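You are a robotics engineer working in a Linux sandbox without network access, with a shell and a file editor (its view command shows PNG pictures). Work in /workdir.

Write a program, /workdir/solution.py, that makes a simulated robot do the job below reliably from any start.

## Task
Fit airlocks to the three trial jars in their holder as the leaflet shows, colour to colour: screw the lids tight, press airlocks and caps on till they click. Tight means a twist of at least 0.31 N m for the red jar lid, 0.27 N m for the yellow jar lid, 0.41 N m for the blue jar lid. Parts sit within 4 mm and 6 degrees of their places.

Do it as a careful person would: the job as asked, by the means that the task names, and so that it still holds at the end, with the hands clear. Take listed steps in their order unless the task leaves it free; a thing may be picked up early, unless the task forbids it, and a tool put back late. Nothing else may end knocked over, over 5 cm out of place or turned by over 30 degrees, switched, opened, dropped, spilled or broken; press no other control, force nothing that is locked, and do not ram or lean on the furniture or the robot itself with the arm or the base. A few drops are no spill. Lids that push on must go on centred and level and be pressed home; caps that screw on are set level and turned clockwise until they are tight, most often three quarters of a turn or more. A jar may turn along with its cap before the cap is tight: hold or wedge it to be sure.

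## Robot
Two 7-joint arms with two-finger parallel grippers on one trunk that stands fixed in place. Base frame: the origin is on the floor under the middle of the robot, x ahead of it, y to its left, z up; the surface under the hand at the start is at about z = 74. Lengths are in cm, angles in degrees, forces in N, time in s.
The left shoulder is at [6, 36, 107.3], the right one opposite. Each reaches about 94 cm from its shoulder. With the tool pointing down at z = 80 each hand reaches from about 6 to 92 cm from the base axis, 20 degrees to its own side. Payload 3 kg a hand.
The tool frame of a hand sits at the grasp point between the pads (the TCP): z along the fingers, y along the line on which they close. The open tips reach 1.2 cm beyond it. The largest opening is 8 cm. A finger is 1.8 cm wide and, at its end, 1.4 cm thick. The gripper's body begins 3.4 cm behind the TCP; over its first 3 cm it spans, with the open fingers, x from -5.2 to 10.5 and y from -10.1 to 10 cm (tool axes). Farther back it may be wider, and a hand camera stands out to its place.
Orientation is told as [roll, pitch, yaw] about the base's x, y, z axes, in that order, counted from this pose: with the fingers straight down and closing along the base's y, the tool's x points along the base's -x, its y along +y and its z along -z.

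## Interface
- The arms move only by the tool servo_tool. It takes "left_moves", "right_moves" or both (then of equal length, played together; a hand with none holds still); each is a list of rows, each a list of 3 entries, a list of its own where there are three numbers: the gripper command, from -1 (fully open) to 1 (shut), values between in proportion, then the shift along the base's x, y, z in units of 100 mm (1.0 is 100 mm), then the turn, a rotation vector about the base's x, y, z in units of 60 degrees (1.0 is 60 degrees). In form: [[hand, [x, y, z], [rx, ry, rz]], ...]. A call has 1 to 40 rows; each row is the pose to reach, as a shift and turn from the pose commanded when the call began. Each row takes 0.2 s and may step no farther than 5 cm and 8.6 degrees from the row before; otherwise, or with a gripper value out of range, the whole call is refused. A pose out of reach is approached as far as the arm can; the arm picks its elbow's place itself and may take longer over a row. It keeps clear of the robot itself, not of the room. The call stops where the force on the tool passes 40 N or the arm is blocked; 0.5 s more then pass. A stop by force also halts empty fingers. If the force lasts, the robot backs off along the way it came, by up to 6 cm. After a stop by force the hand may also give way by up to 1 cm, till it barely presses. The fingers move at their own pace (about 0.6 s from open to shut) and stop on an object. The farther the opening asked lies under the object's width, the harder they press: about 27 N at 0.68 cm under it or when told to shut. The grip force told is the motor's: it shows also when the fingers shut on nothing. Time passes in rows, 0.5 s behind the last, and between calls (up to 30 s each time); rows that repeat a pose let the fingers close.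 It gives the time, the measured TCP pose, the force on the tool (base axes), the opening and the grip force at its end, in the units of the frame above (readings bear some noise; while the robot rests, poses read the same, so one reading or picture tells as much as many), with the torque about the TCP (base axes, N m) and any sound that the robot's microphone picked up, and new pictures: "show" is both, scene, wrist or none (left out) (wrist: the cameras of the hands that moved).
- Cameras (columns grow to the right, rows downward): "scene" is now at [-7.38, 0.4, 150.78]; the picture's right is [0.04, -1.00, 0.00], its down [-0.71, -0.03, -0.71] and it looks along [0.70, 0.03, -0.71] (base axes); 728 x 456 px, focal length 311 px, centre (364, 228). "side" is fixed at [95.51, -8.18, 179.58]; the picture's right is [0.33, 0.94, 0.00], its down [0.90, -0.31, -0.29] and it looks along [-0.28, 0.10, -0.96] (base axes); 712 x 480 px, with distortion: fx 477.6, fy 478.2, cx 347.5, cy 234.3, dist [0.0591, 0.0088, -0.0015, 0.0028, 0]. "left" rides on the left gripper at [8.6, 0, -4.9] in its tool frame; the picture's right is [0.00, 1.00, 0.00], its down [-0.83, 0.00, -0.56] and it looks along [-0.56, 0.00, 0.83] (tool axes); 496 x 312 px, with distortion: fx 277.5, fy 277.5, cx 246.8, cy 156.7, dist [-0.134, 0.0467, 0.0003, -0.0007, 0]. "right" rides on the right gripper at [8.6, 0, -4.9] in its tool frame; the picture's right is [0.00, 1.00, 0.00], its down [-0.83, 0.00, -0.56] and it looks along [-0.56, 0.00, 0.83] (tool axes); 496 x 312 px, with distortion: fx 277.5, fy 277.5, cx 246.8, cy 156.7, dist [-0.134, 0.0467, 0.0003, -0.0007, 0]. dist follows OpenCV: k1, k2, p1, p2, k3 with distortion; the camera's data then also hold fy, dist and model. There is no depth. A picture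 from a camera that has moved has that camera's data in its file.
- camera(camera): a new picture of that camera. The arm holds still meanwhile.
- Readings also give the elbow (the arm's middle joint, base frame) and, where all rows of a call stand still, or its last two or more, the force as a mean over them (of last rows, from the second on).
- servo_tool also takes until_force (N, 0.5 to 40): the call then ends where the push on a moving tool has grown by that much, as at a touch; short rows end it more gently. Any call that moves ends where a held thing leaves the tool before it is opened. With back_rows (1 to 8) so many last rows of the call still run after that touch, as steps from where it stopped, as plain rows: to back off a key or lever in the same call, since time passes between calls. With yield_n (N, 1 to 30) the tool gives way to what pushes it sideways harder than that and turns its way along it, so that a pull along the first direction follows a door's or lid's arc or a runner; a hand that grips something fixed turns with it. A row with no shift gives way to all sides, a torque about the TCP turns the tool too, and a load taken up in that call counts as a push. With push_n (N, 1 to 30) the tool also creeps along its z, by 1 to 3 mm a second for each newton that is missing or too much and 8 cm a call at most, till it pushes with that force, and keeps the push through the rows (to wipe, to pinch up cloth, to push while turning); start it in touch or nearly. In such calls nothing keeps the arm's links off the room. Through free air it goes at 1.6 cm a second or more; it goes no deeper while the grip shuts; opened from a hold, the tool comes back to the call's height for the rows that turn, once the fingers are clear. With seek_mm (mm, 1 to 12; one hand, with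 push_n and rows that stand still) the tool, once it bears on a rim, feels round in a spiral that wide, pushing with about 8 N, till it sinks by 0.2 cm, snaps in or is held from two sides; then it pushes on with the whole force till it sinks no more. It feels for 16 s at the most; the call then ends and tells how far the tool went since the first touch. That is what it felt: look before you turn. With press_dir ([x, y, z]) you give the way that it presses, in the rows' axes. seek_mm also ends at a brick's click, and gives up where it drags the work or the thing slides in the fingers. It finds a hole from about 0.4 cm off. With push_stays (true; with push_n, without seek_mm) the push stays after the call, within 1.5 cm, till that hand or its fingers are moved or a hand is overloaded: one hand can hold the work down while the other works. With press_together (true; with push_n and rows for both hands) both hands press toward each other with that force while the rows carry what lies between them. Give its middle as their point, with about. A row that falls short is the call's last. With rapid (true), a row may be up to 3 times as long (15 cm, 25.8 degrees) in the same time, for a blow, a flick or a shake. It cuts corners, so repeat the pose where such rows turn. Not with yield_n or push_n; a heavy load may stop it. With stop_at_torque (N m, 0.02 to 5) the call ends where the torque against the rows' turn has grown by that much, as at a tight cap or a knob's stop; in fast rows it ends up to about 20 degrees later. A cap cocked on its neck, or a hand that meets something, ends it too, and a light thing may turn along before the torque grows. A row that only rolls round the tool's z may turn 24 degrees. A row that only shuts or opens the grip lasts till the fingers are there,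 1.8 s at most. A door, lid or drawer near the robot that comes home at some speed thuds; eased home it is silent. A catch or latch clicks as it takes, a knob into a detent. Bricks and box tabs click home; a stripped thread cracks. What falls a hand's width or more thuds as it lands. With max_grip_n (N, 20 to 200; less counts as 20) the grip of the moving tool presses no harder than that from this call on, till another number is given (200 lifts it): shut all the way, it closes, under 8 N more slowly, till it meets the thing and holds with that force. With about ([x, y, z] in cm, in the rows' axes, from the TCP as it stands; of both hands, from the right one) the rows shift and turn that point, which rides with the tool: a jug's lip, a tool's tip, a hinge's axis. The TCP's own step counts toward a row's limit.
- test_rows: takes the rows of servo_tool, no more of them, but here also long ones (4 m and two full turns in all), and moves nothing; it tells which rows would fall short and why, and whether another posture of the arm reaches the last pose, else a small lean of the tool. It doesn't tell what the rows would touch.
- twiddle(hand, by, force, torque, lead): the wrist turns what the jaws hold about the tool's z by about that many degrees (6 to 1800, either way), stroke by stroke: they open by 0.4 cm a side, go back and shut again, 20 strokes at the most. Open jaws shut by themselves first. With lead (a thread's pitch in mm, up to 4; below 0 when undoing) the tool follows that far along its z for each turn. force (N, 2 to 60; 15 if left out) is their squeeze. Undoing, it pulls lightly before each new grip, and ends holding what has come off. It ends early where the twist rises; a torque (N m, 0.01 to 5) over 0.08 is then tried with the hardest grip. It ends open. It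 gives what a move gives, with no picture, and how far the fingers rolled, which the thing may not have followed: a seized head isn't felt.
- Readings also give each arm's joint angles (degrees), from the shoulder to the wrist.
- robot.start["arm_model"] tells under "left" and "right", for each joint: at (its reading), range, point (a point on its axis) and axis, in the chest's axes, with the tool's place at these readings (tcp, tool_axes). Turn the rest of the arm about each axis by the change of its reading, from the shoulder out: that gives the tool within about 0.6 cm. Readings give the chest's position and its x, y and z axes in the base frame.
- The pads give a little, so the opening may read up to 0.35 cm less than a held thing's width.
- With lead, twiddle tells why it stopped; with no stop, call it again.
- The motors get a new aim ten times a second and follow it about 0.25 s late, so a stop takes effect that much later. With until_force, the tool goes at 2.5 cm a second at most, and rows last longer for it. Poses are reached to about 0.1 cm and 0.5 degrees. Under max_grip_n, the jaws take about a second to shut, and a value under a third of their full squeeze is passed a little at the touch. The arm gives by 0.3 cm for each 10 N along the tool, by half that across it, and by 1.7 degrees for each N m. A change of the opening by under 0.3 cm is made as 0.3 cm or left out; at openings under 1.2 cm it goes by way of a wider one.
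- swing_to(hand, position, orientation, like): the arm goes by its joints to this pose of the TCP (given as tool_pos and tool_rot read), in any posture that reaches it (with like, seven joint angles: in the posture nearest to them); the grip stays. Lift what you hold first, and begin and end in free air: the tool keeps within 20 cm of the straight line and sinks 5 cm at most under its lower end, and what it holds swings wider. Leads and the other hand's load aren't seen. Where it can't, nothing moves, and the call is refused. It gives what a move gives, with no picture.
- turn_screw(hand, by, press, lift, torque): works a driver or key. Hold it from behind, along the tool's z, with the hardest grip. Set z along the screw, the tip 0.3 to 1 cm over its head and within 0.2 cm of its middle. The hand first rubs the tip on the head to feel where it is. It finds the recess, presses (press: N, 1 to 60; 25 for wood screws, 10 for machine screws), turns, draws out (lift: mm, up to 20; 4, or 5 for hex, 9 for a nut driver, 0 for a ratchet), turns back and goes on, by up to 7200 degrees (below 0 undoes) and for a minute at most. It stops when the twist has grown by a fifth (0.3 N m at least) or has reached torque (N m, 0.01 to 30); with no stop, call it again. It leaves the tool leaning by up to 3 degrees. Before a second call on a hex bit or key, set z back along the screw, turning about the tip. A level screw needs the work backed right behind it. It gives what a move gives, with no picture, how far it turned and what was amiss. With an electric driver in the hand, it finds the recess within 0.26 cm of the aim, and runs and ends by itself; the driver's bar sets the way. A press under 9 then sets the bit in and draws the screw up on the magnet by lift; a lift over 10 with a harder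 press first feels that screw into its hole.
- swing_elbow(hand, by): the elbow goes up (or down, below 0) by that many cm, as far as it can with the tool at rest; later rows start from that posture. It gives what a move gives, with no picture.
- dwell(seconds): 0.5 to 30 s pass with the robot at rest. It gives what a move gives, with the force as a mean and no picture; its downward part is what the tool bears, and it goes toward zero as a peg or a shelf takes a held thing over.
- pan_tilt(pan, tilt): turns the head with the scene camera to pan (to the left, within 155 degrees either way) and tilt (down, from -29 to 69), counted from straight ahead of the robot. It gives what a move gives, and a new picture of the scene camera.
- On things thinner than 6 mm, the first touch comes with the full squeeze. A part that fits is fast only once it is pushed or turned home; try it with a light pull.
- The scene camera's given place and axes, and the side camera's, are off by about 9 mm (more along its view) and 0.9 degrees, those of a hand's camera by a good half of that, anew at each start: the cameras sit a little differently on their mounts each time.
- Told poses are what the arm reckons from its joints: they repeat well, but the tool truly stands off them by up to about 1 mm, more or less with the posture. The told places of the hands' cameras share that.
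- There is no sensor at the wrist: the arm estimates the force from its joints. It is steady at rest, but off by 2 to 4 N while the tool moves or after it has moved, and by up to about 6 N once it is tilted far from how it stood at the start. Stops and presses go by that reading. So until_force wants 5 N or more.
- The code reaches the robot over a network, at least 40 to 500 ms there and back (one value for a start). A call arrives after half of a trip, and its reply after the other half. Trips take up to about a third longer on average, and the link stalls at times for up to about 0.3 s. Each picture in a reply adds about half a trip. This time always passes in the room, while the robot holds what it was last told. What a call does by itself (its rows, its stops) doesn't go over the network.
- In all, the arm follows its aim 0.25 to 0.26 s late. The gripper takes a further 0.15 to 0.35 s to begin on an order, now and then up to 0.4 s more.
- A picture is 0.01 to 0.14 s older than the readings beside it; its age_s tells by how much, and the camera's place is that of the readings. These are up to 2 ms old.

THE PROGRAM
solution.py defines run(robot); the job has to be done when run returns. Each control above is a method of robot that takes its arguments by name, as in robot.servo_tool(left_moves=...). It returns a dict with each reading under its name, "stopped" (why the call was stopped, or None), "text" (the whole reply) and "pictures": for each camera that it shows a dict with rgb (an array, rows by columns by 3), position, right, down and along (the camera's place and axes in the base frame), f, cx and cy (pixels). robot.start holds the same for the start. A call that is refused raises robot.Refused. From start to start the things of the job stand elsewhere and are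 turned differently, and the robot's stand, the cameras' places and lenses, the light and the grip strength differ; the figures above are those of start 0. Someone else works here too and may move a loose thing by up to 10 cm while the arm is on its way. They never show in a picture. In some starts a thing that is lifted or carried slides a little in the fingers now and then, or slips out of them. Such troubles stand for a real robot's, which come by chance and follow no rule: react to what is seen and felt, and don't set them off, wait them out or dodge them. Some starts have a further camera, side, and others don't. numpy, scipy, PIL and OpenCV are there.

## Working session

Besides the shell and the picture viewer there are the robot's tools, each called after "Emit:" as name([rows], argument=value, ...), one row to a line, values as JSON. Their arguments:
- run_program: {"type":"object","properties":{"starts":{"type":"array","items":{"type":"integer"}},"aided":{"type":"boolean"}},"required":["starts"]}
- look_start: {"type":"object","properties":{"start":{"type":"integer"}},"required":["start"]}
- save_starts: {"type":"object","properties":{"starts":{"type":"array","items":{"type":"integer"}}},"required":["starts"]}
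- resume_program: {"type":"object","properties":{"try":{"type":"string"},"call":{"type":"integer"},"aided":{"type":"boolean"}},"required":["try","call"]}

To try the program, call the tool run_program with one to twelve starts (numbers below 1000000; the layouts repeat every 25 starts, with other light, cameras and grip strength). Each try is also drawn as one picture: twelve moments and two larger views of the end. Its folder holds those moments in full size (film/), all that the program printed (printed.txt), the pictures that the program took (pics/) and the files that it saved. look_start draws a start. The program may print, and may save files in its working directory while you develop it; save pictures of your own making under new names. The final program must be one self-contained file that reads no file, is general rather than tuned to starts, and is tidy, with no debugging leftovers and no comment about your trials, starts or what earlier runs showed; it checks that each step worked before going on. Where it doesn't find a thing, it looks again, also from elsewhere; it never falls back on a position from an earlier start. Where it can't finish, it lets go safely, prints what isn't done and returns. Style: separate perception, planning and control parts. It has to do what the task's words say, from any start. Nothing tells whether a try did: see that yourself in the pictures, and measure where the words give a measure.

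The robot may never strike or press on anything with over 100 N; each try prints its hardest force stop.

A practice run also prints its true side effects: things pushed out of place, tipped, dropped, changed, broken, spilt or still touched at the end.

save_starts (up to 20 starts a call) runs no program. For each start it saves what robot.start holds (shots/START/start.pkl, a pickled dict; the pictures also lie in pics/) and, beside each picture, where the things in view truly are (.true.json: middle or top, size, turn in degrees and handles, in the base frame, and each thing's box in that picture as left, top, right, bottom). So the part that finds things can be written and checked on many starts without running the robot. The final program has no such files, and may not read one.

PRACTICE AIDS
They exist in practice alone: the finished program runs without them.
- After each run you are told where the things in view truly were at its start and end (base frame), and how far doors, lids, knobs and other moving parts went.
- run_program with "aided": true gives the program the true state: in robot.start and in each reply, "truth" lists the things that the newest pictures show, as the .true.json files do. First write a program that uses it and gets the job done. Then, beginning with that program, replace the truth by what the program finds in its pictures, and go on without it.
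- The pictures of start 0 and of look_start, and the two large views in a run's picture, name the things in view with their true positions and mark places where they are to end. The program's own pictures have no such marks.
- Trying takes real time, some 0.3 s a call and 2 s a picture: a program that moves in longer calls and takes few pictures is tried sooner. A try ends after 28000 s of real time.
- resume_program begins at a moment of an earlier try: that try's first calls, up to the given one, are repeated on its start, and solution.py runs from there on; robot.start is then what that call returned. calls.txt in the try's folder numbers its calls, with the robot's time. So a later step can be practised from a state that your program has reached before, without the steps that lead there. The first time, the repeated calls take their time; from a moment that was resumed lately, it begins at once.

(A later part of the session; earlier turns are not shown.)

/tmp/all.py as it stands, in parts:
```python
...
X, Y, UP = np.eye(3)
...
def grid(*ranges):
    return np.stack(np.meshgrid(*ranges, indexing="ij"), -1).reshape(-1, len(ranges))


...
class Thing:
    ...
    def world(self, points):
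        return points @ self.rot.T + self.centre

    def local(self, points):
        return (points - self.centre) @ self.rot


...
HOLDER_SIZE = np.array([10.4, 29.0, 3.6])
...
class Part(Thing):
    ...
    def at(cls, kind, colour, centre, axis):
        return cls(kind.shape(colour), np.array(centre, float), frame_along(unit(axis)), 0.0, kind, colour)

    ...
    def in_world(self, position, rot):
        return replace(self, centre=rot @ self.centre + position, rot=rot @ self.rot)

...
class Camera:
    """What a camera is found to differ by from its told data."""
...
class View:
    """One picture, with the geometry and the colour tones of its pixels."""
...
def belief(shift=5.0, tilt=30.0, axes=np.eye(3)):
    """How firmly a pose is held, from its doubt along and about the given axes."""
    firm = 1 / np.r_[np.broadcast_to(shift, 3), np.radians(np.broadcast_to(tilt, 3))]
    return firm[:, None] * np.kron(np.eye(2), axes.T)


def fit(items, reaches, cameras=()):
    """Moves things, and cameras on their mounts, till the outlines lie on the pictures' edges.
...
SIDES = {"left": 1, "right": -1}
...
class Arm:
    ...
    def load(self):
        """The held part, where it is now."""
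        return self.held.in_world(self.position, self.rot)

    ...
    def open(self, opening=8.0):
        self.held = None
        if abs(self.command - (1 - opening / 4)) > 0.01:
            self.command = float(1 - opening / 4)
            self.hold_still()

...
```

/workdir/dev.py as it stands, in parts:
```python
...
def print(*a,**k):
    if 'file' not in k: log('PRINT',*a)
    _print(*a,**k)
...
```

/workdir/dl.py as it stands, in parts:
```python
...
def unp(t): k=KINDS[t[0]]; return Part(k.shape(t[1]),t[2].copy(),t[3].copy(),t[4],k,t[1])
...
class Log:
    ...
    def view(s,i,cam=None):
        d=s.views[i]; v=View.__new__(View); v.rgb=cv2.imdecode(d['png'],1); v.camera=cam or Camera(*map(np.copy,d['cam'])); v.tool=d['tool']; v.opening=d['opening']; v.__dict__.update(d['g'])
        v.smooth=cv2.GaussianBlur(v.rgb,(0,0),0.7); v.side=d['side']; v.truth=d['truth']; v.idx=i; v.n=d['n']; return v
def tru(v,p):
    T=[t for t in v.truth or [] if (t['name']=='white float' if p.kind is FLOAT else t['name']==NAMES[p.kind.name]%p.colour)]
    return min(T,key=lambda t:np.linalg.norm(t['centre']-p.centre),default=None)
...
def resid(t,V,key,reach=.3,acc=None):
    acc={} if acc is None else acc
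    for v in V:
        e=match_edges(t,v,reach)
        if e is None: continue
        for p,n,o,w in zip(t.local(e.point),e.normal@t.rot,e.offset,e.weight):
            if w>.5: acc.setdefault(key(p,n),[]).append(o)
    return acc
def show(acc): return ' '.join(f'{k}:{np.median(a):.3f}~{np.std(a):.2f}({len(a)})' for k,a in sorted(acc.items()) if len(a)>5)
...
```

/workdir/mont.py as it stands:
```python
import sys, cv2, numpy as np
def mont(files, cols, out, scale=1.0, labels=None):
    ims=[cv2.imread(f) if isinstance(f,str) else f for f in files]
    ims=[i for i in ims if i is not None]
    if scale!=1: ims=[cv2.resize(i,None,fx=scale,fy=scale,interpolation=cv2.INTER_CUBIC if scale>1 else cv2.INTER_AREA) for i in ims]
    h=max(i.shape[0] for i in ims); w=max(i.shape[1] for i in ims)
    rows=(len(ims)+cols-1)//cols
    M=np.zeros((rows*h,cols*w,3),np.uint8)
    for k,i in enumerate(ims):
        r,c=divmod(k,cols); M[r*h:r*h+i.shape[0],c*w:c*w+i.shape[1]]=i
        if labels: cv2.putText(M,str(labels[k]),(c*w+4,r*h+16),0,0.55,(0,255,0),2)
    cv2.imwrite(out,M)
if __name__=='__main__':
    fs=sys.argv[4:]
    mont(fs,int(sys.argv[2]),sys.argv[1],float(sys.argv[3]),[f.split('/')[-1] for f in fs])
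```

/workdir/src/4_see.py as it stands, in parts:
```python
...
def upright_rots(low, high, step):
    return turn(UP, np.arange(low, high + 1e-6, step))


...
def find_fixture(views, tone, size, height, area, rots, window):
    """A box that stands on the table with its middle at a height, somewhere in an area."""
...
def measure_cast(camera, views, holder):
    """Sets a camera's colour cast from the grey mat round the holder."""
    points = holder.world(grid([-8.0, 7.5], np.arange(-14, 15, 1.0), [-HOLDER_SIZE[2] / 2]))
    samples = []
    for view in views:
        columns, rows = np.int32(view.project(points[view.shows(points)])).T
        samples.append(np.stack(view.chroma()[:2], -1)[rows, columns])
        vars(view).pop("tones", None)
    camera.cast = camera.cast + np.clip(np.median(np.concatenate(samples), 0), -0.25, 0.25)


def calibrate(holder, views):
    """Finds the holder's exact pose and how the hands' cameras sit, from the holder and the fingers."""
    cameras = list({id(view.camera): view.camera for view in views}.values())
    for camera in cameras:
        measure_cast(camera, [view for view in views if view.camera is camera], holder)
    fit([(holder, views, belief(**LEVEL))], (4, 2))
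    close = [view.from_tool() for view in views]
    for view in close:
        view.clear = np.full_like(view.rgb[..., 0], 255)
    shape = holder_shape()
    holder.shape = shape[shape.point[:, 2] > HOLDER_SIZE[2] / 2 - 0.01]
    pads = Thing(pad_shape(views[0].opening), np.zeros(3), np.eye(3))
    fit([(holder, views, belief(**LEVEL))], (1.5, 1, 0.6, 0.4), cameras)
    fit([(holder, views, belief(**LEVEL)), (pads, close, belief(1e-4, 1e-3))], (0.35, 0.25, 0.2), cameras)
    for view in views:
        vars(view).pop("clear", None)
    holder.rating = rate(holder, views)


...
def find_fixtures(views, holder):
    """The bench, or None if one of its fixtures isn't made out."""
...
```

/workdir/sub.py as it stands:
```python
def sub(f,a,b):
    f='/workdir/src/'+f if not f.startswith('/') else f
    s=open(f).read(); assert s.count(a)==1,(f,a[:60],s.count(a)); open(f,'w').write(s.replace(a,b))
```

View /workdir/v/a.png

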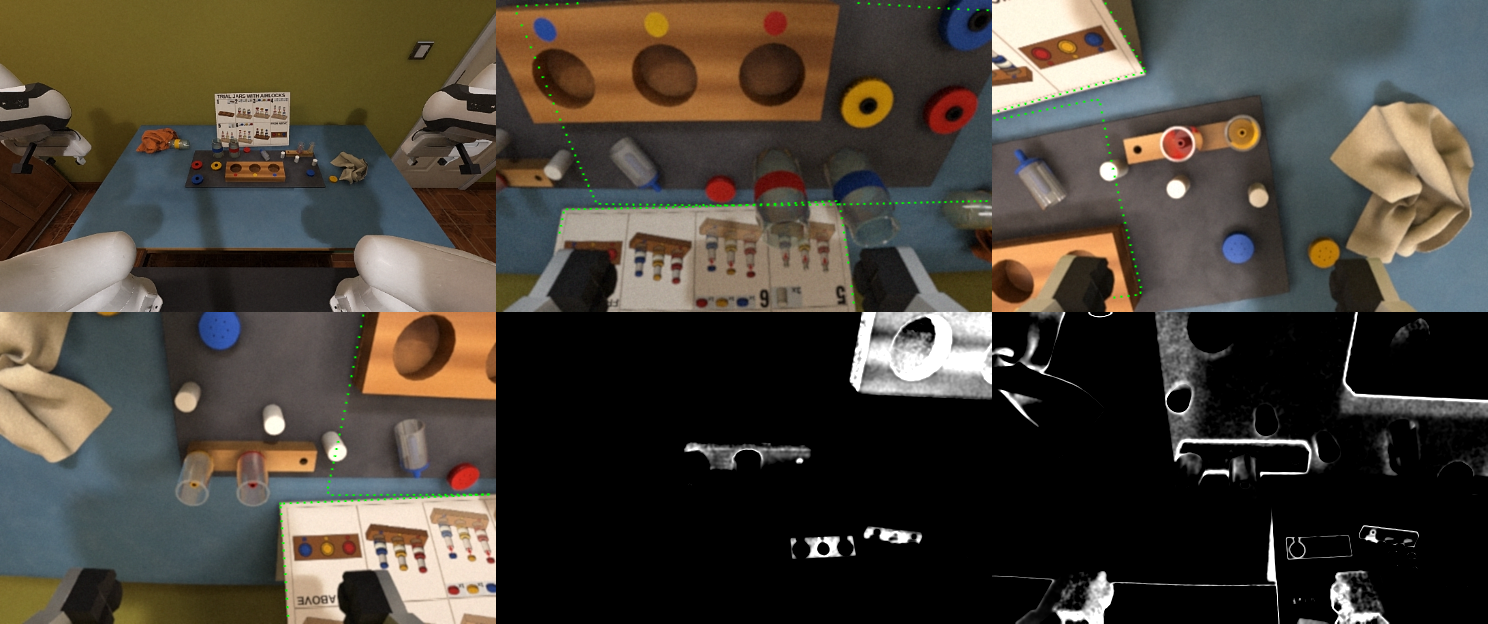

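```bash
cd /workdir && python3 - <<'E'
from sub import sub
sub('4_see.py',"""    points = holder.world(grid([-8.0, 7.5], np.arange(-14, 15, 1.0), [-HOLDER_SIZE[2] / 2]))
""","""    points = holder.world(grid(np.arange(-6, 16), np.arange(-29, 30), [-HOLDER_SIZE[2] / 2]))
    points = points[np.any(np.abs(holder.local(points)) > HOLDER_SIZE / 2 + 4, 1)]
""")
sub('4_see.py',"""    camera.cast = camera.cast + np.clip(np.median(np.concatenate(samples), 0), -0.25, 0.25)""",
"""    camera.cast = np.clip(camera.cast + np.median(np.concatenate(samples), 0), -0.25, 0.25)""")
sub('4_see.py',"""    for camera in cameras:
        measure_cast""","""    for camera in cameras:
        camera.offset = np.zeros(6)
        measure_cast""")
E
cat > t9.py <<'E'
from dl import *
import json,time
def scene_view(run):
    f=sorted(glob.glob(f'runs/{run}/pics/*scene*.png'))[1]; d=json.load(open(f[:-3]+'json')); d['rgb']=cv2.imread(f)[:,:,::-1].copy(); return View(d,Camera())
for run in sys.argv[1:]:
    L=Log(run); cams={s:Camera() for s in SIDES}; V=[L.view(i,cams[L.views[i]['side']]) for i in range(18)]
    h=find_fixture([scene_view(run)],'wood',HOLDER_SIZE,76.8,grid(np.arange(35,95),np.arange(-45,45)),upright_rots(-90,90,10),8); print(run,h.centre,round(h.rating,2))
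    calibrate(h,V); print(h.centre,round(h.rating,2),[(c.offset[:3],np.degrees(c.offset[3:]),c.cast) for c in cams.values()].__repr__().replace('array',''))
    B=find_fixtures(V,h); print(B and [(round(t.rating,2),h.local(t.centre)) for t in(B.mat,B.rack,B.leaflet)])
E
python3 t9.py 018_start16 018_start4
cat > t10.py <<'E'
from dl import *
acc={}
for run in sys.argv[1:]:
    L=Log(run); seen=set()
    for tag,a,b,i in L.recs:
        v=L.view(i); p=unp(b)
        if tag=='held': p=p.in_world(*v.tool)
        t=tru(v,p)
        if not t or t['tilt']>2 or np.linalg.norm(t['centre']-p.centre)>.6 or np.linalg.norm(v.position-p.centre)>19: continue
        q=Part.at(p.kind,p.colour,t['centre'],UP)
        fit([(q,[v],belief((.08,.08,.02),1))],(.3,.25))
        resid(q,[v],lambda p,n:(round(float(p[2]),2) if abs(p[2]-np.array([m[0] for _,pr,_ in q.kind.marks for m in pr]+[r[0] for r in q.kind.rims])).min()<.005 else 9,round(float(np.hypot(p[0],p[1])),1),'up' if n[2]>.3 else 'dn' if n[2]<-.3 else 's'),acc=acc.setdefault((p.kind.name,tag in('held',)),{}))
for k in sorted(acc): print(k,show(acc[k]).replace("'",''))
E
python3 t10.py 018_start4
```

```text
018_start16 [55.93 -3.37 76.8 ] 0.91
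[59.01 -3.92 76.8 ] 0.91 [(([0.18, 0.34, 1.12]), ([0.01, 0.38, 0.32]), ([ 0.1 , -0.06])), (([ 0.51, -0.23,  0.21]), ([ 0.17,  0.45, -0.22]), ([ 0.11, -0.05]))]
[(0.66, array([ 4.96,  0.03, -2.3 ])), (0.57, array([ 13.96, -25.02,  -0.6 ])), (0.69, array([29.49,  0.54, 10.25]))]
018_start4 [58.93  1.14 76.8 ] 0.81
[58.95  0.98 76.8 ] 0.91 [(([ 0.32,  0.39, -0.16]), ([-0.08, -0.15, -0.38]), ([ 0.09, -0.11])), (([ 0.26,  0.1 , -1.01]), ([ 0.05, -0.  , -0.03]), ([ 0.06, -0.08]))]
[(0.73, array([ 4.98, -0.04, -2.3 ])), (0.56, array([ 13.95, -25.03,  -0.6 ])), (0.69, array([29.97,  0.  , 10.26]))]
('airlock', False) (-1.7, 1.6, dn):-0.048~0.07(165) (-1.7, 1.6, s):0.005~0.05(162) (-1.55, 1.6, up):0.143~0.15(10) (3.85, 1.6, s):0.013~0.08(71) (3.85, 1.6, up):0.020~0.07(355) (9, 1.6, s):0.008~0.09(789)
('airlock', True) (-1.7, 1.6, dn):-0.034~0.03(18) (9, 0.4, s):-0.005~0.11(8) (9, 1.6, s):0.031~0.07(12)
('cap', False) (-0.58, 1.9, dn):0.012~0.02(45) (-0.58, 1.9, s):0.034~0.02(20) (0.57, 1.9, s):0.019~0.01(13) (0.57, 1.9, up):0.018~0.01(67) (0.58, 1.9, dn):-0.003~0.07(45) (0.58, 1.9, s):0.049~0.05(34) (0.58, 1.9, up):0.027~0.02(66) (9, 1.9, s):0.046~0.02(20)
('cap', True) (-0.58, 1.9, dn):0.014~0.02(99) (-0.58, 1.9, s):0.039~0.01(6) (0.57, 1.9, up):0.003~0.05(98) (0.58, 1.9, dn):-0.036~0.11(76) (0.58, 1.9, up):0.007~0.06(103)
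('float', False) (-1.62, 1.0, dn):0.000~0.01(7) (-1.62, 1.0, s):0.033~0.01(6) (1.65, 1.0, dn):-0.000~0.09(20) (1.65, 1.0, s):0.018~0.02(7) (1.65, 1.0, up):0.010~0.01(46) (9, 1.0, s):0.036~0.01(48)
('float', True) (-1.62, 1.0, dn):0.002~0.01(17) (1.65, 1.0, dn):-0.022~0.03(20) (1.65, 1.0, up):-0.012~0.02(48) (9, 1.0, s):0.024~0.08(16)
('jar', False) (-5.1, 2.8, s):-0.135~0.15(83) (-0.9, 2.8, dn):-0.014~0.04(52) (-0.9, 2.8, s):-0.009~0.05(74) (1.67, 2.8, s):0.008~0.05(35) (1.67, 2.8, up):0.023~0.05(80) (3.0, 2.8, s):-0.006~0.08(40) (3.0, 2.8, up):-0.020~0.10(15) (4.0, 2.3, s):0.034~0.12(12) (4.0, 2.3, up):0.006~0.12(7) (4.0, 2.4, s):0.055~0.12(14) (4.0, 2.4, up):0.011~0.11(8) (5.4, 2.3, s):-0.062~0.10(10) (5.4, 2.3, up):0.015~0.12(73) (5.4, 2.4, s):0.011~0.05(14) (5.4, 2.4, up):-0.003~0.10(52) (9, 2.3, s):0.001~0.09(29) (9, 2.4, s):0.015~0.07(19) (9, 2.5, up):-0.087~0.12(16) (9, 2.7, up):-0.054~0.10(16) (9, 2.8, s):0.017~0.09(368)
('jar', True) (-5.4, 2.5, dn):-0.071~0.00(7) (-5.1, 2.8, dn):-0.061~0.07(40) (-5.1, 2.8, s):-0.006~0.10(29) (-0.9, 2.8, dn):-0.012~0.09(60) (-0.9, 2.8, s):0.003~0.07(17) (1.67, 2.8, s):0.019~0.01(7) (1.67, 2.8, up):0.012~0.05(50) (9, 2.8, s):0.013~0.09(213)
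('lid', False) (-0.92, 2.7, dn):-0.028~0.03(113) (-0.92, 2.7, s):0.017~0.04(187) (0.59, 2.7, s):0.003~0.02(115) (0.59, 2.7, up):-0.007~0.02(342) (0.62, 2.6, dn):0.088~0.05(129) (0.62, 2.6, s):0.118~0.06(269) (0.62, 2.6, up):0.046~0.03(334) (0.63, 0.9, dn):0.000~0.02(61) (0.63, 0.9, s):0.007~0.01(50) (0.88, 0.9, s):0.024~0.02(36) (0.88, 0.9, up):0.046~0.03(103) (9, 2.7, s):0.047~0.02(106)
('lid', True) (-0.92, 2.7, dn):-0.013~0.04(39) (-0.92, 2.7, s):0.042~0.03(12) (0.59, 2.7, up):-0.028~0.01(22) (0.62, 2.6, dn):0.099~0.06(33) (0.62, 2.6, up):0.005~0.06(23) (0.63, 0.9, dn):0.009~0.01(17) (0.88, 0.9, up):0.074~0.02(20)
```

```bash
cd /workdir && wc -l src/*.py && cat build.sh && cat src/0_base.py src/1_kit.py
```

```text
   84 src/0_base.py
  223 src/1_kit.py
  112 src/2_view.py
  150 src/3_fit.py
  274 src/4_see.py
  169 src/5_room.py
  257 src/6_plan.py
  139 src/7_control.py
  116 src/8_cell.py
  398 src/9_job.py
 1922 total
run017: seek_mm did NOT find grommet from 0.36/0.5/0.75 offset (16 s each) -> use vision + own tapping. Disturbance: yellow cap was moved 7.5cm while hand approached it.
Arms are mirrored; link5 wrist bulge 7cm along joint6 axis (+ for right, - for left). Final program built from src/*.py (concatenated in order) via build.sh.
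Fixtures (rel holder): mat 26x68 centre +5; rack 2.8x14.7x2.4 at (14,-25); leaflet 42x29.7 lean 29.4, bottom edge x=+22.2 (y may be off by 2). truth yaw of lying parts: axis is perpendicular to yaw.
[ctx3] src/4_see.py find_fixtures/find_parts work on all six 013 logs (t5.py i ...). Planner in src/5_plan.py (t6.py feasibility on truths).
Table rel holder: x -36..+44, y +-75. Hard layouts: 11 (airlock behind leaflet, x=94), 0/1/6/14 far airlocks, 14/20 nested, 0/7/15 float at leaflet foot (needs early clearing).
#!/bin/bash
# build.sh [dev [extra.py]]
cd /workdir; cat src/*.py > solution.py
[ "$1" = dev ] && cat dev.py >> solution.py
[ -n "$2" ] && cat $2 >> solution.py
python3 -m py_compile solution.py && wc -l solution.py
"""Fits lids, airlocks, floats and caps to three trial jars in their holder.

Lengths are in cm, angles in degrees unless said otherwise, all in the robot's base frame.
The file runs from geometry and the kit's shapes over perception, planning and control to the job.
"""
import warnings
from collections import Counter
from contextlib import suppress
from copy import copy
from dataclasses import dataclass, field, replace
from functools import cache, cached_property, partial
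from itertools import pairwise, product

import cv2
import numpy as np
from scipy.spatial.transform import Rotation as Rot

# ======================================================================== geometry

X, Y, UP = np.eye(3)
TOOL_DOWN = np.diag([-1.0, 1.0, -1.0])
HALF_ROLL = np.diag([-1.0, -1.0, 1.0])


def unit(v):
    v = np.asarray(v, float)
    return v / np.linalg.norm(v, axis=-1, keepdims=True)


def orthonormal(m):
    u, _, vt = np.linalg.svd(m)
    return u @ vt


def turn(axis, degrees):
    """Rotation matrices about an axis."""
    return Rot.from_rotvec(np.multiply.outer(np.radians(degrees), axis)).as_matrix()


def angle_between(a, b):
    return np.degrees(np.arccos(np.clip(np.sum(a * b, -1), -1, 1)))


def shortest_turn(a, b):
    """The rotation that takes one direction to another."""
    return Rot.align_vectors([b], [a])[0].as_matrix()


def frame_along(axis):
    """Axes whose z is the given direction."""
    x = unit(np.cross(Y if abs(axis[1]) < 0.9 else X, axis))
    return np.column_stack([x, np.cross(axis, x), axis])


def tool_axes(heading, lean=0.0):
    """A tool that points down, its fingers leaning toward the heading, its camera behind them."""
    return turn(UP, heading) @ turn(Y, -lean) @ TOOL_DOWN


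def directions(count, lowest=-1.0):
    """Evenly spread unit vectors, from straight up down to the given z."""
    k = np.arange(count)
    z = np.linspace(1, lowest, count)
    return np.column_stack([np.sqrt(1 - z * z) * np.cos(2.4 * k), np.sqrt(1 - z * z) * np.sin(2.4 * k), z])


def grid(*ranges):
    return np.stack(np.meshgrid(*ranges, indexing="ij"), -1).reshape(-1, len(ranges))


def corners(low, high):
    return grid(*zip(low, high)).astype(float)


def circles(profile, count=48):
    """Points on the circles (height, radius) round the z axis."""
    a = np.arange(count) * 2 * np.pi / count
    return np.concatenate([np.column_stack([r * np.cos(a), r * np.sin(a), np.full(count, t)]) for t, r in profile])


def ramp(value, low, high):
    return np.clip((value - low) / (high - low), 0, 1)


# ======================================================================== shapes

@dataclass(eq=False)
class Shape:
    """Points on a thing's edges. Each is part of its outline when one of its two faces is seen."""
    point: np.ndarray
    tangent: np.ndarray
    faces: np.ndarray
    outward: np.ndarray
    tone: np.ndarray  # how the thing looks inside that edge; "any" for glass and for creases

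    def __add__(self, other):
        return Shape(*(np.concatenate([a, b]) for a, b in zip(vars(self).values(), vars(other).values())))

    def __getitem__(self, index):
        return Shape(*(values[index] for values in vars(self).values()))

    def moved(self, shift):
        return replace(self, point=self.point + shift)

    def outline(self, centre, rots, eye):
        """For each of the rotations: its index, the outline's points, their normals and tones."""
        rays = ((eye - centre) @ rots)[:, None] - self.point
        seen = np.einsum("mnk,nfk->mnf", rays, self.faces) > 0
        which, k = np.nonzero(seen[..., 0] != seen[..., 1])
        normal = unit(np.cross(self.tangent[k], rays[which, k]))
        normal *= np.where(np.sum(normal * self.outward[k], 1) < 0, -1, 1)[:, None]
        points, normal = np.einsum("nij,snj->sni", rots[which], np.stack([self.point[k], normal]))
        return which, points + centre, normal, self.tone[k]


def lathe(tone, profile, step=0.4, solid=True):
    """A convex round body from its profile of (height, radius); a sleeve where it isn't solid."""
    def spin(pair, a):
        return np.column_stack([pair[1] * np.cos(a), pair[1] * np.sin(a), np.full(len(a), pair[0])])

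    profile = np.array(profile, float)
    slopes = np.diff(profile, axis=0)
    normals = np.vstack([[-solid, 0], unit(slopes[:, ::-1] * [-1, 1]), [solid, 0]])
    pieces = []
    for k, circle in enumerate(profile):
        a = np.linspace(0, 2 * np.pi, max(6, int(2 * np.pi * circle[1] / step)), endpoint=False)
        out = normals[k] + normals[k + 1] if solid else (2 * bool(k) - 1, 0)
        pieces.append((spin(circle, a), spin((0, 1), a + np.pi / 2),
                       np.stack([spin(normals[k], a), spin(normals[k + 1], a)], 1), spin(out, a)))
    a, half = np.arange(32) * np.pi / 16, np.pi / 32
    for start, slope, normal in zip(profile, slopes, normals[1:]):
        count = int(np.hypot(*slope) / step)
        pieces += [(spin(start + slope * (j + 0.5) / count, a), spin(unit(slope), a),
                    np.stack([spin(normal, a - half), spin(normal, a + half)], 1), spin(normal, a))
                   for j in range(count)]
    point, *rest = map(np.concatenate, zip(*pieces))
    return Shape(point, *rest, np.full(len(point), tone, "U6"))


def crease(height, radius, step=0.4):
    """The rim of an end face: it shows all round wherever that face is seen."""
    point = circles([(height, radius)], int(2 * np.pi * radius / step))
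    outward = point * [1, 1, 0] / radius
    faces = np.tile([np.sign(height) * UP, 0 * UP], (len(point), 1, 1))
    return Shape(point, np.cross(UP, outward), faces, outward, np.full(len(point), "any", "U6"))


def block(tone, size, step=1.0):
    """A box about its middle."""
    pieces = []
    for along, first, second in product(range(3), (-1, 1), (-1, 1)):
        tangent, a, b = np.roll(np.eye(3), -along, 0) * [[1], [first], [second]]
        count = max(1, int(size[along] / step))
        pieces += [(((k + 0.5) / count - 0.5) * size * tangent + (a + b) * size / 2, tangent, (a, b), a + b)
                   for k in range(count)]
    return Shape(*map(np.array, zip(*pieces)), np.full(len(pieces), tone, "U6"))


@dataclass(eq=False)
class Thing:
    shape: Shape
    centre: np.ndarray
    rot: np.ndarray
    rating: float = 0.0

    def world(self, points):
        return points @ self.rot.T + self.centre

    def local(self, points):
        return (points - self.centre) @ self.rot


# ======================================================================== the kit

COLOURS = ("red", "yellow", "blue")
TIGHT = {"red": 0.31, "yellow": 0.27, "blue": 0.41}  # N m
TABLE = 74.0
MAT_SIZE = np.array([25.9, 67.9, 1.0])
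HOLDER_SIZE = np.array([10.4, 29.0, 3.6])
RACK_SIZE = np.array([2.8, 14.6, 2.4])
LEAFLET_SIZE = np.array([0.2, 42.0, 29.7])
LEAFLET_LEAN, WALL_BEHIND_LEAFLET = 29.5, 13.5
HOLE_RADIUS, HOLE_DEPTH = 2.94, 2.6
HOLES = {c: np.array([0.7, y, 1.8]) for c, y in zip(COLOURS, (9.5, 0.0, -9.5))}  # in the holder's frame


def holder_shape():
    dots = (lathe(c, ((0, 0.9), (0.01, 0.9))).moved(hole - 4.4 * X) for c, hole in HOLES.items())
    return sum(dots, block("wood", HOLDER_SIZE))


@dataclass(frozen=True, eq=False)
class Kind:
    """A round part. Profiles are (height over its middle, radius), as it stands when fitted."""
    name: str
    profile: tuple
    marks: tuple  # what shows of it: (tone, or None for its colour; profile; whether solid)
    rims: tuple
    patch: float  # the size of its coloured patch
    anchor: float = 0.0  # the height at which that patch is centred

    @cache
    def shape(self, colour, step=0.4):
        first, *rest = (lathe(tone or colour, profile, step, solid) for tone, profile, solid in self.marks)
        return sum(rest + [crease(*rim, step) for rim in self.rims], first)

    @property
    def half(self):
        return self.profile[-1][0]

    @property
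    def widest(self):
        return max(radius for _, radius in self.profile)

    def reach_down(self, axis_z):
        """How far its lowest point lies under its middle, by the z of its axis."""
        height, radius = np.transpose(self.profile)
        axis_z = np.asarray(axis_z)[..., None]
        return np.max(radius * np.sqrt(np.clip(1 - axis_z ** 2, 0, 1)) - height * axis_z, -1)


GLASS = ((-5.4, 2.5), (-5.1, 2.8), (3.0, 2.8), (4.0, 2.35), (5.4, 2.35))
JAR = Kind("jar", GLASS, marks=((None, ((-0.9, 2.83), (1.67, 2.83)), False), ("any", GLASS, True)),
           rims=(), patch=3.5, anchor=0.4)
LID = Kind("lid", ((-0.95, 2.75), (0.65, 2.75), (0.66, 0.95), (0.95, 0.95)),
           marks=((None, ((-0.92, 2.68), (0.59, 2.69)), True), ("black", ((0.63, 0.94), (0.88, 0.93)), True)),
           rims=((0.62, 2.6),), patch=4.5)
AIRLOCK = Kind("airlock", ((-3.9, 0.45), (-2.2, 0.45), (-1.7, 1.65), (3.9, 1.65)),
               marks=((None, ((-3.85, 0.43), (-2.2, 0.43)), True),
                      (None, ((-2.2, 0.6), (-1.7, 1.62), (-1.55, 1.62)), True),
                      ("any", ((-2.2, 0.6), (-1.7, 1.62), (3.85, 1.62)), True)),
               rims=(), patch=1.8, anchor=-1.9)
FLOAT = Kind("float", ((-1.65, 1.05), (1.65, 1.05)), marks=((None, ((-1.62, 1.03), (1.65, 1.04)), True),),
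             rims=((1.65, 1.03), (-1.62, 1.0)), patch=1.8)
CAP = Kind("cap", ((-0.6, 1.95), (0.6, 1.95)), marks=((None, ((-0.58, 1.89), (0.57, 1.9)), True),),
           rims=((0.58, 1.88),), patch=3.2)
SEATS = {JAR: 2.8, LID: 8.0, AIRLOCK: 11.0, FLOAT: 12.2, CAP: 14.6}  # fitted middles, over the holder's top
TOUCH = {JAR: 2.6, LID: 1.15, AIRLOCK: 1.85, FLOAT: 4.35, CAP: 0.9}  # how far over its seat a part meets a rim


@dataclass(eq=False)
class Part(Thing):
    kind: Kind = None
    colour: str = None

    @classmethod
    def at(cls, kind, colour, centre, axis):
        return cls(kind.shape(colour), np.array(centre, float), frame_along(unit(axis)), 0.0, kind, colour)

    @property
    def axis(self):
        return self.rot[:, 2]

    def along(self, height):
        return self.centre + height * self.axis

    def distance(self, points):
        """How far the points lie outside of it; below 0 inside."""
        local = self.local(points)
        radius, height = np.hypot(local[..., 0], local[..., 1]), local[..., 2]
        near = np.inf
        for (low, first), (high, second) in pairwise(self.kind.profile):
            out, over = radius - max(first, second), np.maximum(low - height, height - high)
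            near = np.minimum(near, np.where((out > 0) & (over > 0), np.hypot(out, over), np.maximum(out, over)))
        return near

    def hull(self, margin=0.0):
        return self.world(circles([(t + np.sign(t) * margin, r + margin) for t, r in self.kind.profile], 16))

    def flipped(self):
        """End for end, with its colour in the same place."""
        return replace(self, centre=self.along(2 * self.kind.anchor), rot=self.rot * [1, -1, -1])

    def in_tool(self, position, rot):
        return replace(self, centre=(self.centre - position) @ rot, rot=rot.T @ self.rot)

    def in_world(self, position, rot):
        return replace(self, centre=rot @ self.centre + position, rot=rot @ self.rot)

    def __str__(self):
        return f"{self.colour} {self.kind.name}"


# ======================================================================== the hand

# Boxes (low corner, high corner) in the tool frame; a finger's y counts from its pad.
FINGER = np.array([[[-0.9, 0, 0.3], [0.9, 1.6, 1.2]], [[-0.9, 0, -0.9], [0.9, 2.0, 0.3]],
                   [[-1.1, 0, -3.4], [1.1, 2.6, -0.9]]])
PALM = np.array([[[-2.2, -10.1, -7.0], [2.2, 10.1, -3.4]], [[-3.2, -10.3, -14.5], [3.2, 10.3, -7.0]],
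                 [[-5.3, -1.8, -7.6], [-2.2, 1.8, -4.0]], [[7.8, -1.5, -7.8], [11.1, 1.5, -4.2]],
                 [[2.2, -0.8, -8.2], [8.0, 0.8, -6.0]], [[-4.6, -4.6, -20.0], [4.6, 4.6, -10.5]]])
LENS, SIGHT = np.array([8.6, 0, -4.9]), unit([-0.56, 0, 0.83])


def finger_boxes(opening):
    one = FINGER + opening / 2 * Y
    return np.concatenate([one, np.sort(one * [1, -1, 1], axis=1)])


def pad_shape(opening):
    """The tip and the back of each black pad, on the side that faces the camera."""
    tips = [((0.88, side * (opening / 2 + y), 0.93), Y, UP) for side in (-1, 1) for y in np.linspace(0.25, 0.7, 6)]
    backs = [((0.88, side * (opening / 2 + 0.92), z), UP, side * Y) for side in (-1, 1) for z in np.linspace(0, 0.7, 6)]
    point, tangent, outward = map(np.array, zip(*tips, *backs))
    return Shape(point, tangent, np.tile([X, 0 * X], (len(point), 1, 1)), outward, np.full(len(point), "black"))
```

```bash
cd /workdir && cat src/2_view.py src/3_fit.py
```

```text
# ======================================================================== perception: pictures

@dataclass
class Camera:
    """What a camera is found to differ by from its told data."""
    offset: np.ndarray = field(default_factory=lambda: np.zeros(6))  # shift and turn (radians), own axes
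    cast: np.ndarray = field(default_factory=lambda: np.zeros(2))


class View:
    """One picture, with the geometry and the colour tones of its pixels."""

    def __init__(self, picture, camera, tool=None, opening=0.0):
        self.rgb, self.camera, self.tool, self.opening = picture["rgb"], camera, tool, opening
        self.told_position = np.array(picture["position"], float)
        self.told_axes = orthonormal(np.array([picture["right"], picture["down"], picture["along"]]).T)
        self.focal = np.array([picture["f"], picture.get("fy", picture["f"])], float)
        self.middle = np.array([picture["cx"], picture["cy"]]) - 0.5
        self.dist = np.array(picture.get("dist", np.zeros(5)), float)
        self.smooth = cv2.GaussianBlur(self.rgb, (0, 0), 0.7)

    @property
    def position(self):
        return self.told_position + self.told_axes @ self.camera.offset[:3]

    @property
    def axes(self):
        return self.told_axes @ Rot.from_rotvec(self.camera.offset[3:]).as_matrix()

    def from_tool(self):
        """The same picture in the frame of the tool that carries its camera."""
        view, (position, rot) = copy(self), self.tool
        view.told_position, view.told_axes = (self.told_position - position) @ rot, rot.T @ self.told_axes
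        view.tool = np.zeros(3), np.eye(3)
        return view

    def depth(self, points):
        return (points - self.position) @ self.axes[:, 2]

    def project(self, points):
        local = (points - self.position) @ self.axes
        x, y = np.moveaxis(np.clip(local[..., :2] / np.maximum(local[..., 2:], 1e-3), -3, 3), -1, 0)
        k1, k2, p1, p2, k3 = self.dist
        r = x * x + y * y
        bend = 1 + r * (k1 + r * (k2 + r * k3))
        return self.middle + self.focal * np.stack([x * bend + 2 * p1 * x * y + p2 * (r + 2 * x * x),
                                                    y * bend + 2 * p2 * x * y + p1 * (r + 2 * y * y)], -1)

    def on_level(self, pixels, z):
        """Where the rays through the pixels meet a height."""
        flat = ((np.array(pixels, float) - self.middle) / self.focal).reshape(-1, 1, 2)
        flat = cv2.undistortPointsIter(flat, np.eye(3), self.dist, None, None, (3, 20, 1e-8)).reshape(-1, 2)
        rays = np.column_stack([flat, np.ones(len(flat))]) @ self.axes.T
        return self.position + rays * ((z - self.position[2]) / np.minimum(rays[:, 2], -1e-3))[:, None]

    def shows(self, points):
        return self.sample(self.clear, self.project(points)) > 0.5

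    def mask(self, hulls):
        """The pixels that the convex hulls of some point sets cover."""
        image = np.zeros(self.rgb.shape[:2], np.uint8)
        for points in hulls:
            if self.depth(points).min() > 0.5:
                cv2.fillConvexPoly(image, cv2.convexHull(np.int32(self.project(points) + 0.5)), 255)
        return image

    def without(self, hulls):
        """The same picture with the pixels of some things left out."""
        view = copy(self)
        view.tones, view.clear = self.tones, self.clear & ~self.mask(hulls)
        return view

    @cached_property
    def clear(self):
        """The pixels that the hand's own fingers leave free."""
        boxes = finger_boxes(self.opening) if self.tool else ()
        image = 255 - self.mask(corners(*box) @ self.tool[1].T + self.tool[0] for box in boxes)
        image[[0, -1]] = image[:, [0, -1]] = 0
        return cv2.erode(image, np.ones((5, 5), np.uint8))

    @staticmethod
    def sample(image, pixels):
        """Values of a byte image at any array of pixels, from 0 to 1."""
        flat = np.float32(pixels).reshape(-1, 2)
        rows = np.resize(flat, (len(flat) // 1000 + 1, min(len(flat), 1000), 2)) if len(flat) else np.zeros((1, 1, 2), "f")
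        values = cv2.remap(image, rows, None, cv2.INTER_LINEAR).reshape(-1, *image.shape[2:])[:len(flat)]
        return values.reshape(*pixels.shape[:-1], *image.shape[2:]) / np.float32(255)

    def chroma(self):
        """Log red over green, log blue over green, and log brightness."""
        red, green, blue = cv2.split(np.log(cv2.GaussianBlur(np.float32(self.rgb), (0, 0), 1.0) + 4))
        return red - green - self.camera.cast[0], blue - green - self.camera.cast[1], (red + green + blue) / 3

    @cached_property
    def tones(self):
        """How much each pixel looks like each tone."""
        u, v, light = self.chroma()
        grey = ramp(np.hypot(u, v + 0.04), 0.3, 0.14)
        light = light - np.log(np.clip(np.percentile(self.smooth[::4, ::4, 1], 70), 80, 140))
        tones = {
            "red": ramp(u - np.abs(v), 0.1, 0.6),
            "yellow": ramp(-v - 2.2 * np.abs(u), 0.12, 0.55) * ramp(u - 0.15 * v, 0.17, 0.24),
            "blue": ramp(v - 0.6 * np.abs(u), 0.06, 0.22),
            "wood": ramp(u, 0.1, 0.2) * ramp(-v - u, -0.05, 0.1) * ramp(-v - 2.2 * u, 0.45, 0.2),
            "warm": ramp(u - v, 0.2, 0.32),
            "white": grey * ramp(light, -0.7, 0.4),
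            "mat": grey * ramp(light, 0.0, -0.3),
            "black": ramp(light, -0.4, -1.3) * ramp(np.hypot(u, v), 0.9, 0.5),
        }
        return {name: np.uint8(255 * value) for name, value in tones.items()}


# ======================================================================== perception: fitting shapes

@dataclass
class Match:
    """A thing's outline in one view, and where the picture's edges lie from it."""
    point: np.ndarray
    normal: np.ndarray
    offset: np.ndarray
    weight: np.ndarray
    pixel: np.ndarray  # cm to a pixel


def match_edges(thing, view, reach):
    _, point, normal, tone = thing.shape.outline(thing.centre, thing.rot[None], view.position)
    shown = view.shows(point)
    if shown.sum() < 6:
        return None
    point, normal, tone = point[shown], normal[shown], tone[shown]
    pixel = view.depth(point) / view.focal[0]
    span = int(np.clip(2 * reach / pixel.mean(), 4, 120))
    steps = np.arange(-span - 4, span + 5) / 2
    start = view.project(point)
    at = start[:, None] + (view.project(point + normal * pixel[:, None]) - start)[:, None] * steps[:, None]
    rgb, inside = view.sample(view.smooth, at), np.zeros(at.shape[:2])
    inside[tone == "any"] = -0.1 * steps
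    for name in set(tone) - {"any"}:
        inside[tone == name] = view.sample(view.tones[name], at[tone == name])
    change = np.linalg.norm(rgb[:, 5:-3] - rgb[:, 3:-5], axis=2)
    gate = np.clip(inside[:, :-8] - inside[:, 8:], 0, 1) * view.sample(view.clear, at[:, 4:-4])
    rows, steps = np.arange(len(point)), steps[4:-4]
    best = np.argmax((change * np.sqrt(gate) * np.exp(-2 * (steps / span) ** 2))[:, 1:-1], 1) + 1
    for _ in range(2):
        best = np.clip(best + np.argmax([change[rows, best + k] for k in (-1, 0, 1)], 0) - 1, 1, len(steps) - 2)
    before, peak, after = (change[rows, best + k] for k in (-1, 0, 1))
    shift = np.clip(0.25 * (after - before) / np.maximum(2 * peak - before - after, 1e-6), -0.5, 0.5)
    weight = ramp(gate[rows, best], 0.04, 0.25) * ramp(peak, 0.008, 0.03)
    return Match(point, normal, (steps[best] + shift) * pixel, weight, pixel)


def belief(shift=5.0, tilt=30.0, axes=np.eye(3)):
    """How firmly a pose is held, from its doubt along and about the given axes."""
    firm = 1 / np.r_[np.broadcast_to(shift, 3), np.radians(np.broadcast_to(tilt, 3))]
    return firm[:, None] * np.kron(np.eye(2), axes.T)


def fit(items, reaches, cameras=()):
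    """Moves things, and cameras on their mounts, till the outlines lie on the pictures' edges.

    Each item is (thing, the views of it, the belief in its present pose).
    """
    things = [thing for thing, _, _ in items]
    starts = [(thing.centre, thing.rot) for thing in things]
    size = 6 * (len(things) + len(cameras))
    slot = {id(item): slice(6 * k, 6 * k + 6) for k, item in enumerate([*things, *cameras])}
    for reach in reaches:
        held, drift = np.zeros((size, size)), np.zeros(size)
        for (thing, _, firm), (centre, rot) in zip(items, starts):
            at = slot[id(thing)]
            held[at, at] = firm
            drift[at] = np.r_[thing.centre - centre, Rot.from_matrix(thing.rot @ rot.T).as_rotvec()]
        for camera in cameras:
            at = slot[id(camera)]
            held[at, at], drift[at] = belief(0.5, 0.5), camera.offset
        rows, offsets, weights, scales = [], [], [], []
        for thing, view in ((thing, view) for thing, views, _ in items for view in views):
            edges = match_edges(thing, view, reach)
            if edges is None:
                continue
            row = np.zeros((len(edges.point), size))
            row[:, slot[id(thing)]] = np.c_[edges.normal, np.cross(edges.point - thing.centre, edges.normal)]
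            if id(view.camera) in slot:
                lever = np.cross(edges.point - view.position, edges.normal)
                row[:, slot[id(view.camera)]] = -np.c_[edges.normal @ view.axes, lever @ view.axes]
            doubt = 0.03 + 0.6 * edges.pixel
            rows.append(row)
            offsets.append(edges.offset)
            weights.append(edges.weight * min(1, 30 / len(row)) / doubt ** 2)
            scales.append(np.maximum(doubt, reach / 4))
        if not rows:
            return
        rows, offsets, weights, scales = map(np.concatenate, (rows, offsets, weights, scales))
        step = np.zeros(size)
        for loose in (4, 2, 1, 1):
            robust = weights / (1 + ((offsets - rows @ step) / (loose * scales)) ** 2) ** 2
            step = np.linalg.solve((rows.T * robust) @ rows + held.T @ held,
                                   rows.T @ (robust * offsets) - held.T @ held @ drift)
        for thing in things:
            move = step[slot[id(thing)]]
            thing.centre, thing.rot = thing.centre + move[:3], Rot.from_rotvec(move[3:]).as_matrix() @ thing.rot
        for camera in cameras:
            camera.offset = camera.offset + step[slot[id(camera)]]


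def rate(thing, views):
    """The share of a thing's outline that lies on edges, in the views that show it best."""
    shares, counts = [], []
    for view in views:
        edges = match_edges(thing, view, 0.25)
        if edges is not None:
            near = np.exp(-0.5 * (edges.offset / (0.07 + 0.6 * edges.pixel)) ** 2)
            shares.append(np.mean(edges.weight * near))
            counts.append(len(near))
    if not shares:
        return 0.0
    weight = np.array(counts) * (0.2 + np.array(shares))
    return float(np.average(shares, weights=weight) * weight.sum() / (weight.sum() + 3))


def vote(views, tone, points, window=0.0):
    """How much the surroundings of the points have a tone, over the views that show them; and their number."""
    total, count = np.zeros(len(points)), np.zeros(len(points))
    for view in views:
        pixels = view.project(points)
        shown = view.sample(view.clear, pixels) > 0.5
        if shown.any():
            size = int(window * view.focal[0] / np.median(view.depth(points[shown]))) | 1
            total += shown * view.sample(cv2.blur(view.tones[tone] & view.clear, (size, size)), pixels)
            count += shown
    return total / (count + 0.3), count


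def peaks(points, values, least, apart, count):
    """The points with the highest values, no two of them close together."""
    found, values = [], values.copy()
    while len(found) < count and len(values) and values.max() > least:
        found.append(points[values.argmax()])
        values[np.linalg.norm(points - found[-1], axis=1) < apart] = -np.inf
    return found


def contrast(shape, rots, centres, views, gap):
    """For each centre and rotation, how much more of its tone lies just inside the outline than outside."""
    middle = centres.mean(0)
    total, count = np.zeros((len(centres), len(rots))), np.full(len(rots), 8.0)
    for view in views:
        which, point, normal, tone = shape.outline(middle, rots, view.position)
        shown = view.shows(point)
        shifts = np.float32(view.project(centres) - view.project(middle))[:, None]
        count += np.bincount(which[shown], minlength=len(rots))
        for name in set(tone[shown]):
            use = shown & (tone == name)
            image = view.smooth if name == "any" else view.tones[name]
            inside, outside = (view.sample(image, shifts + np.float32(view.project(point[use] + side * normal[use])))
                               for side in (-gap, gap))
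            gain = 0.5 * ramp(np.abs(inside - outside).sum(-1), 0.03, 0.2) if name == "any" else inside - outside
            present, first = np.unique(which[use], return_index=True)
            total[:, present] += np.add.reduceat(gain, first, axis=1)
    return total / count
```

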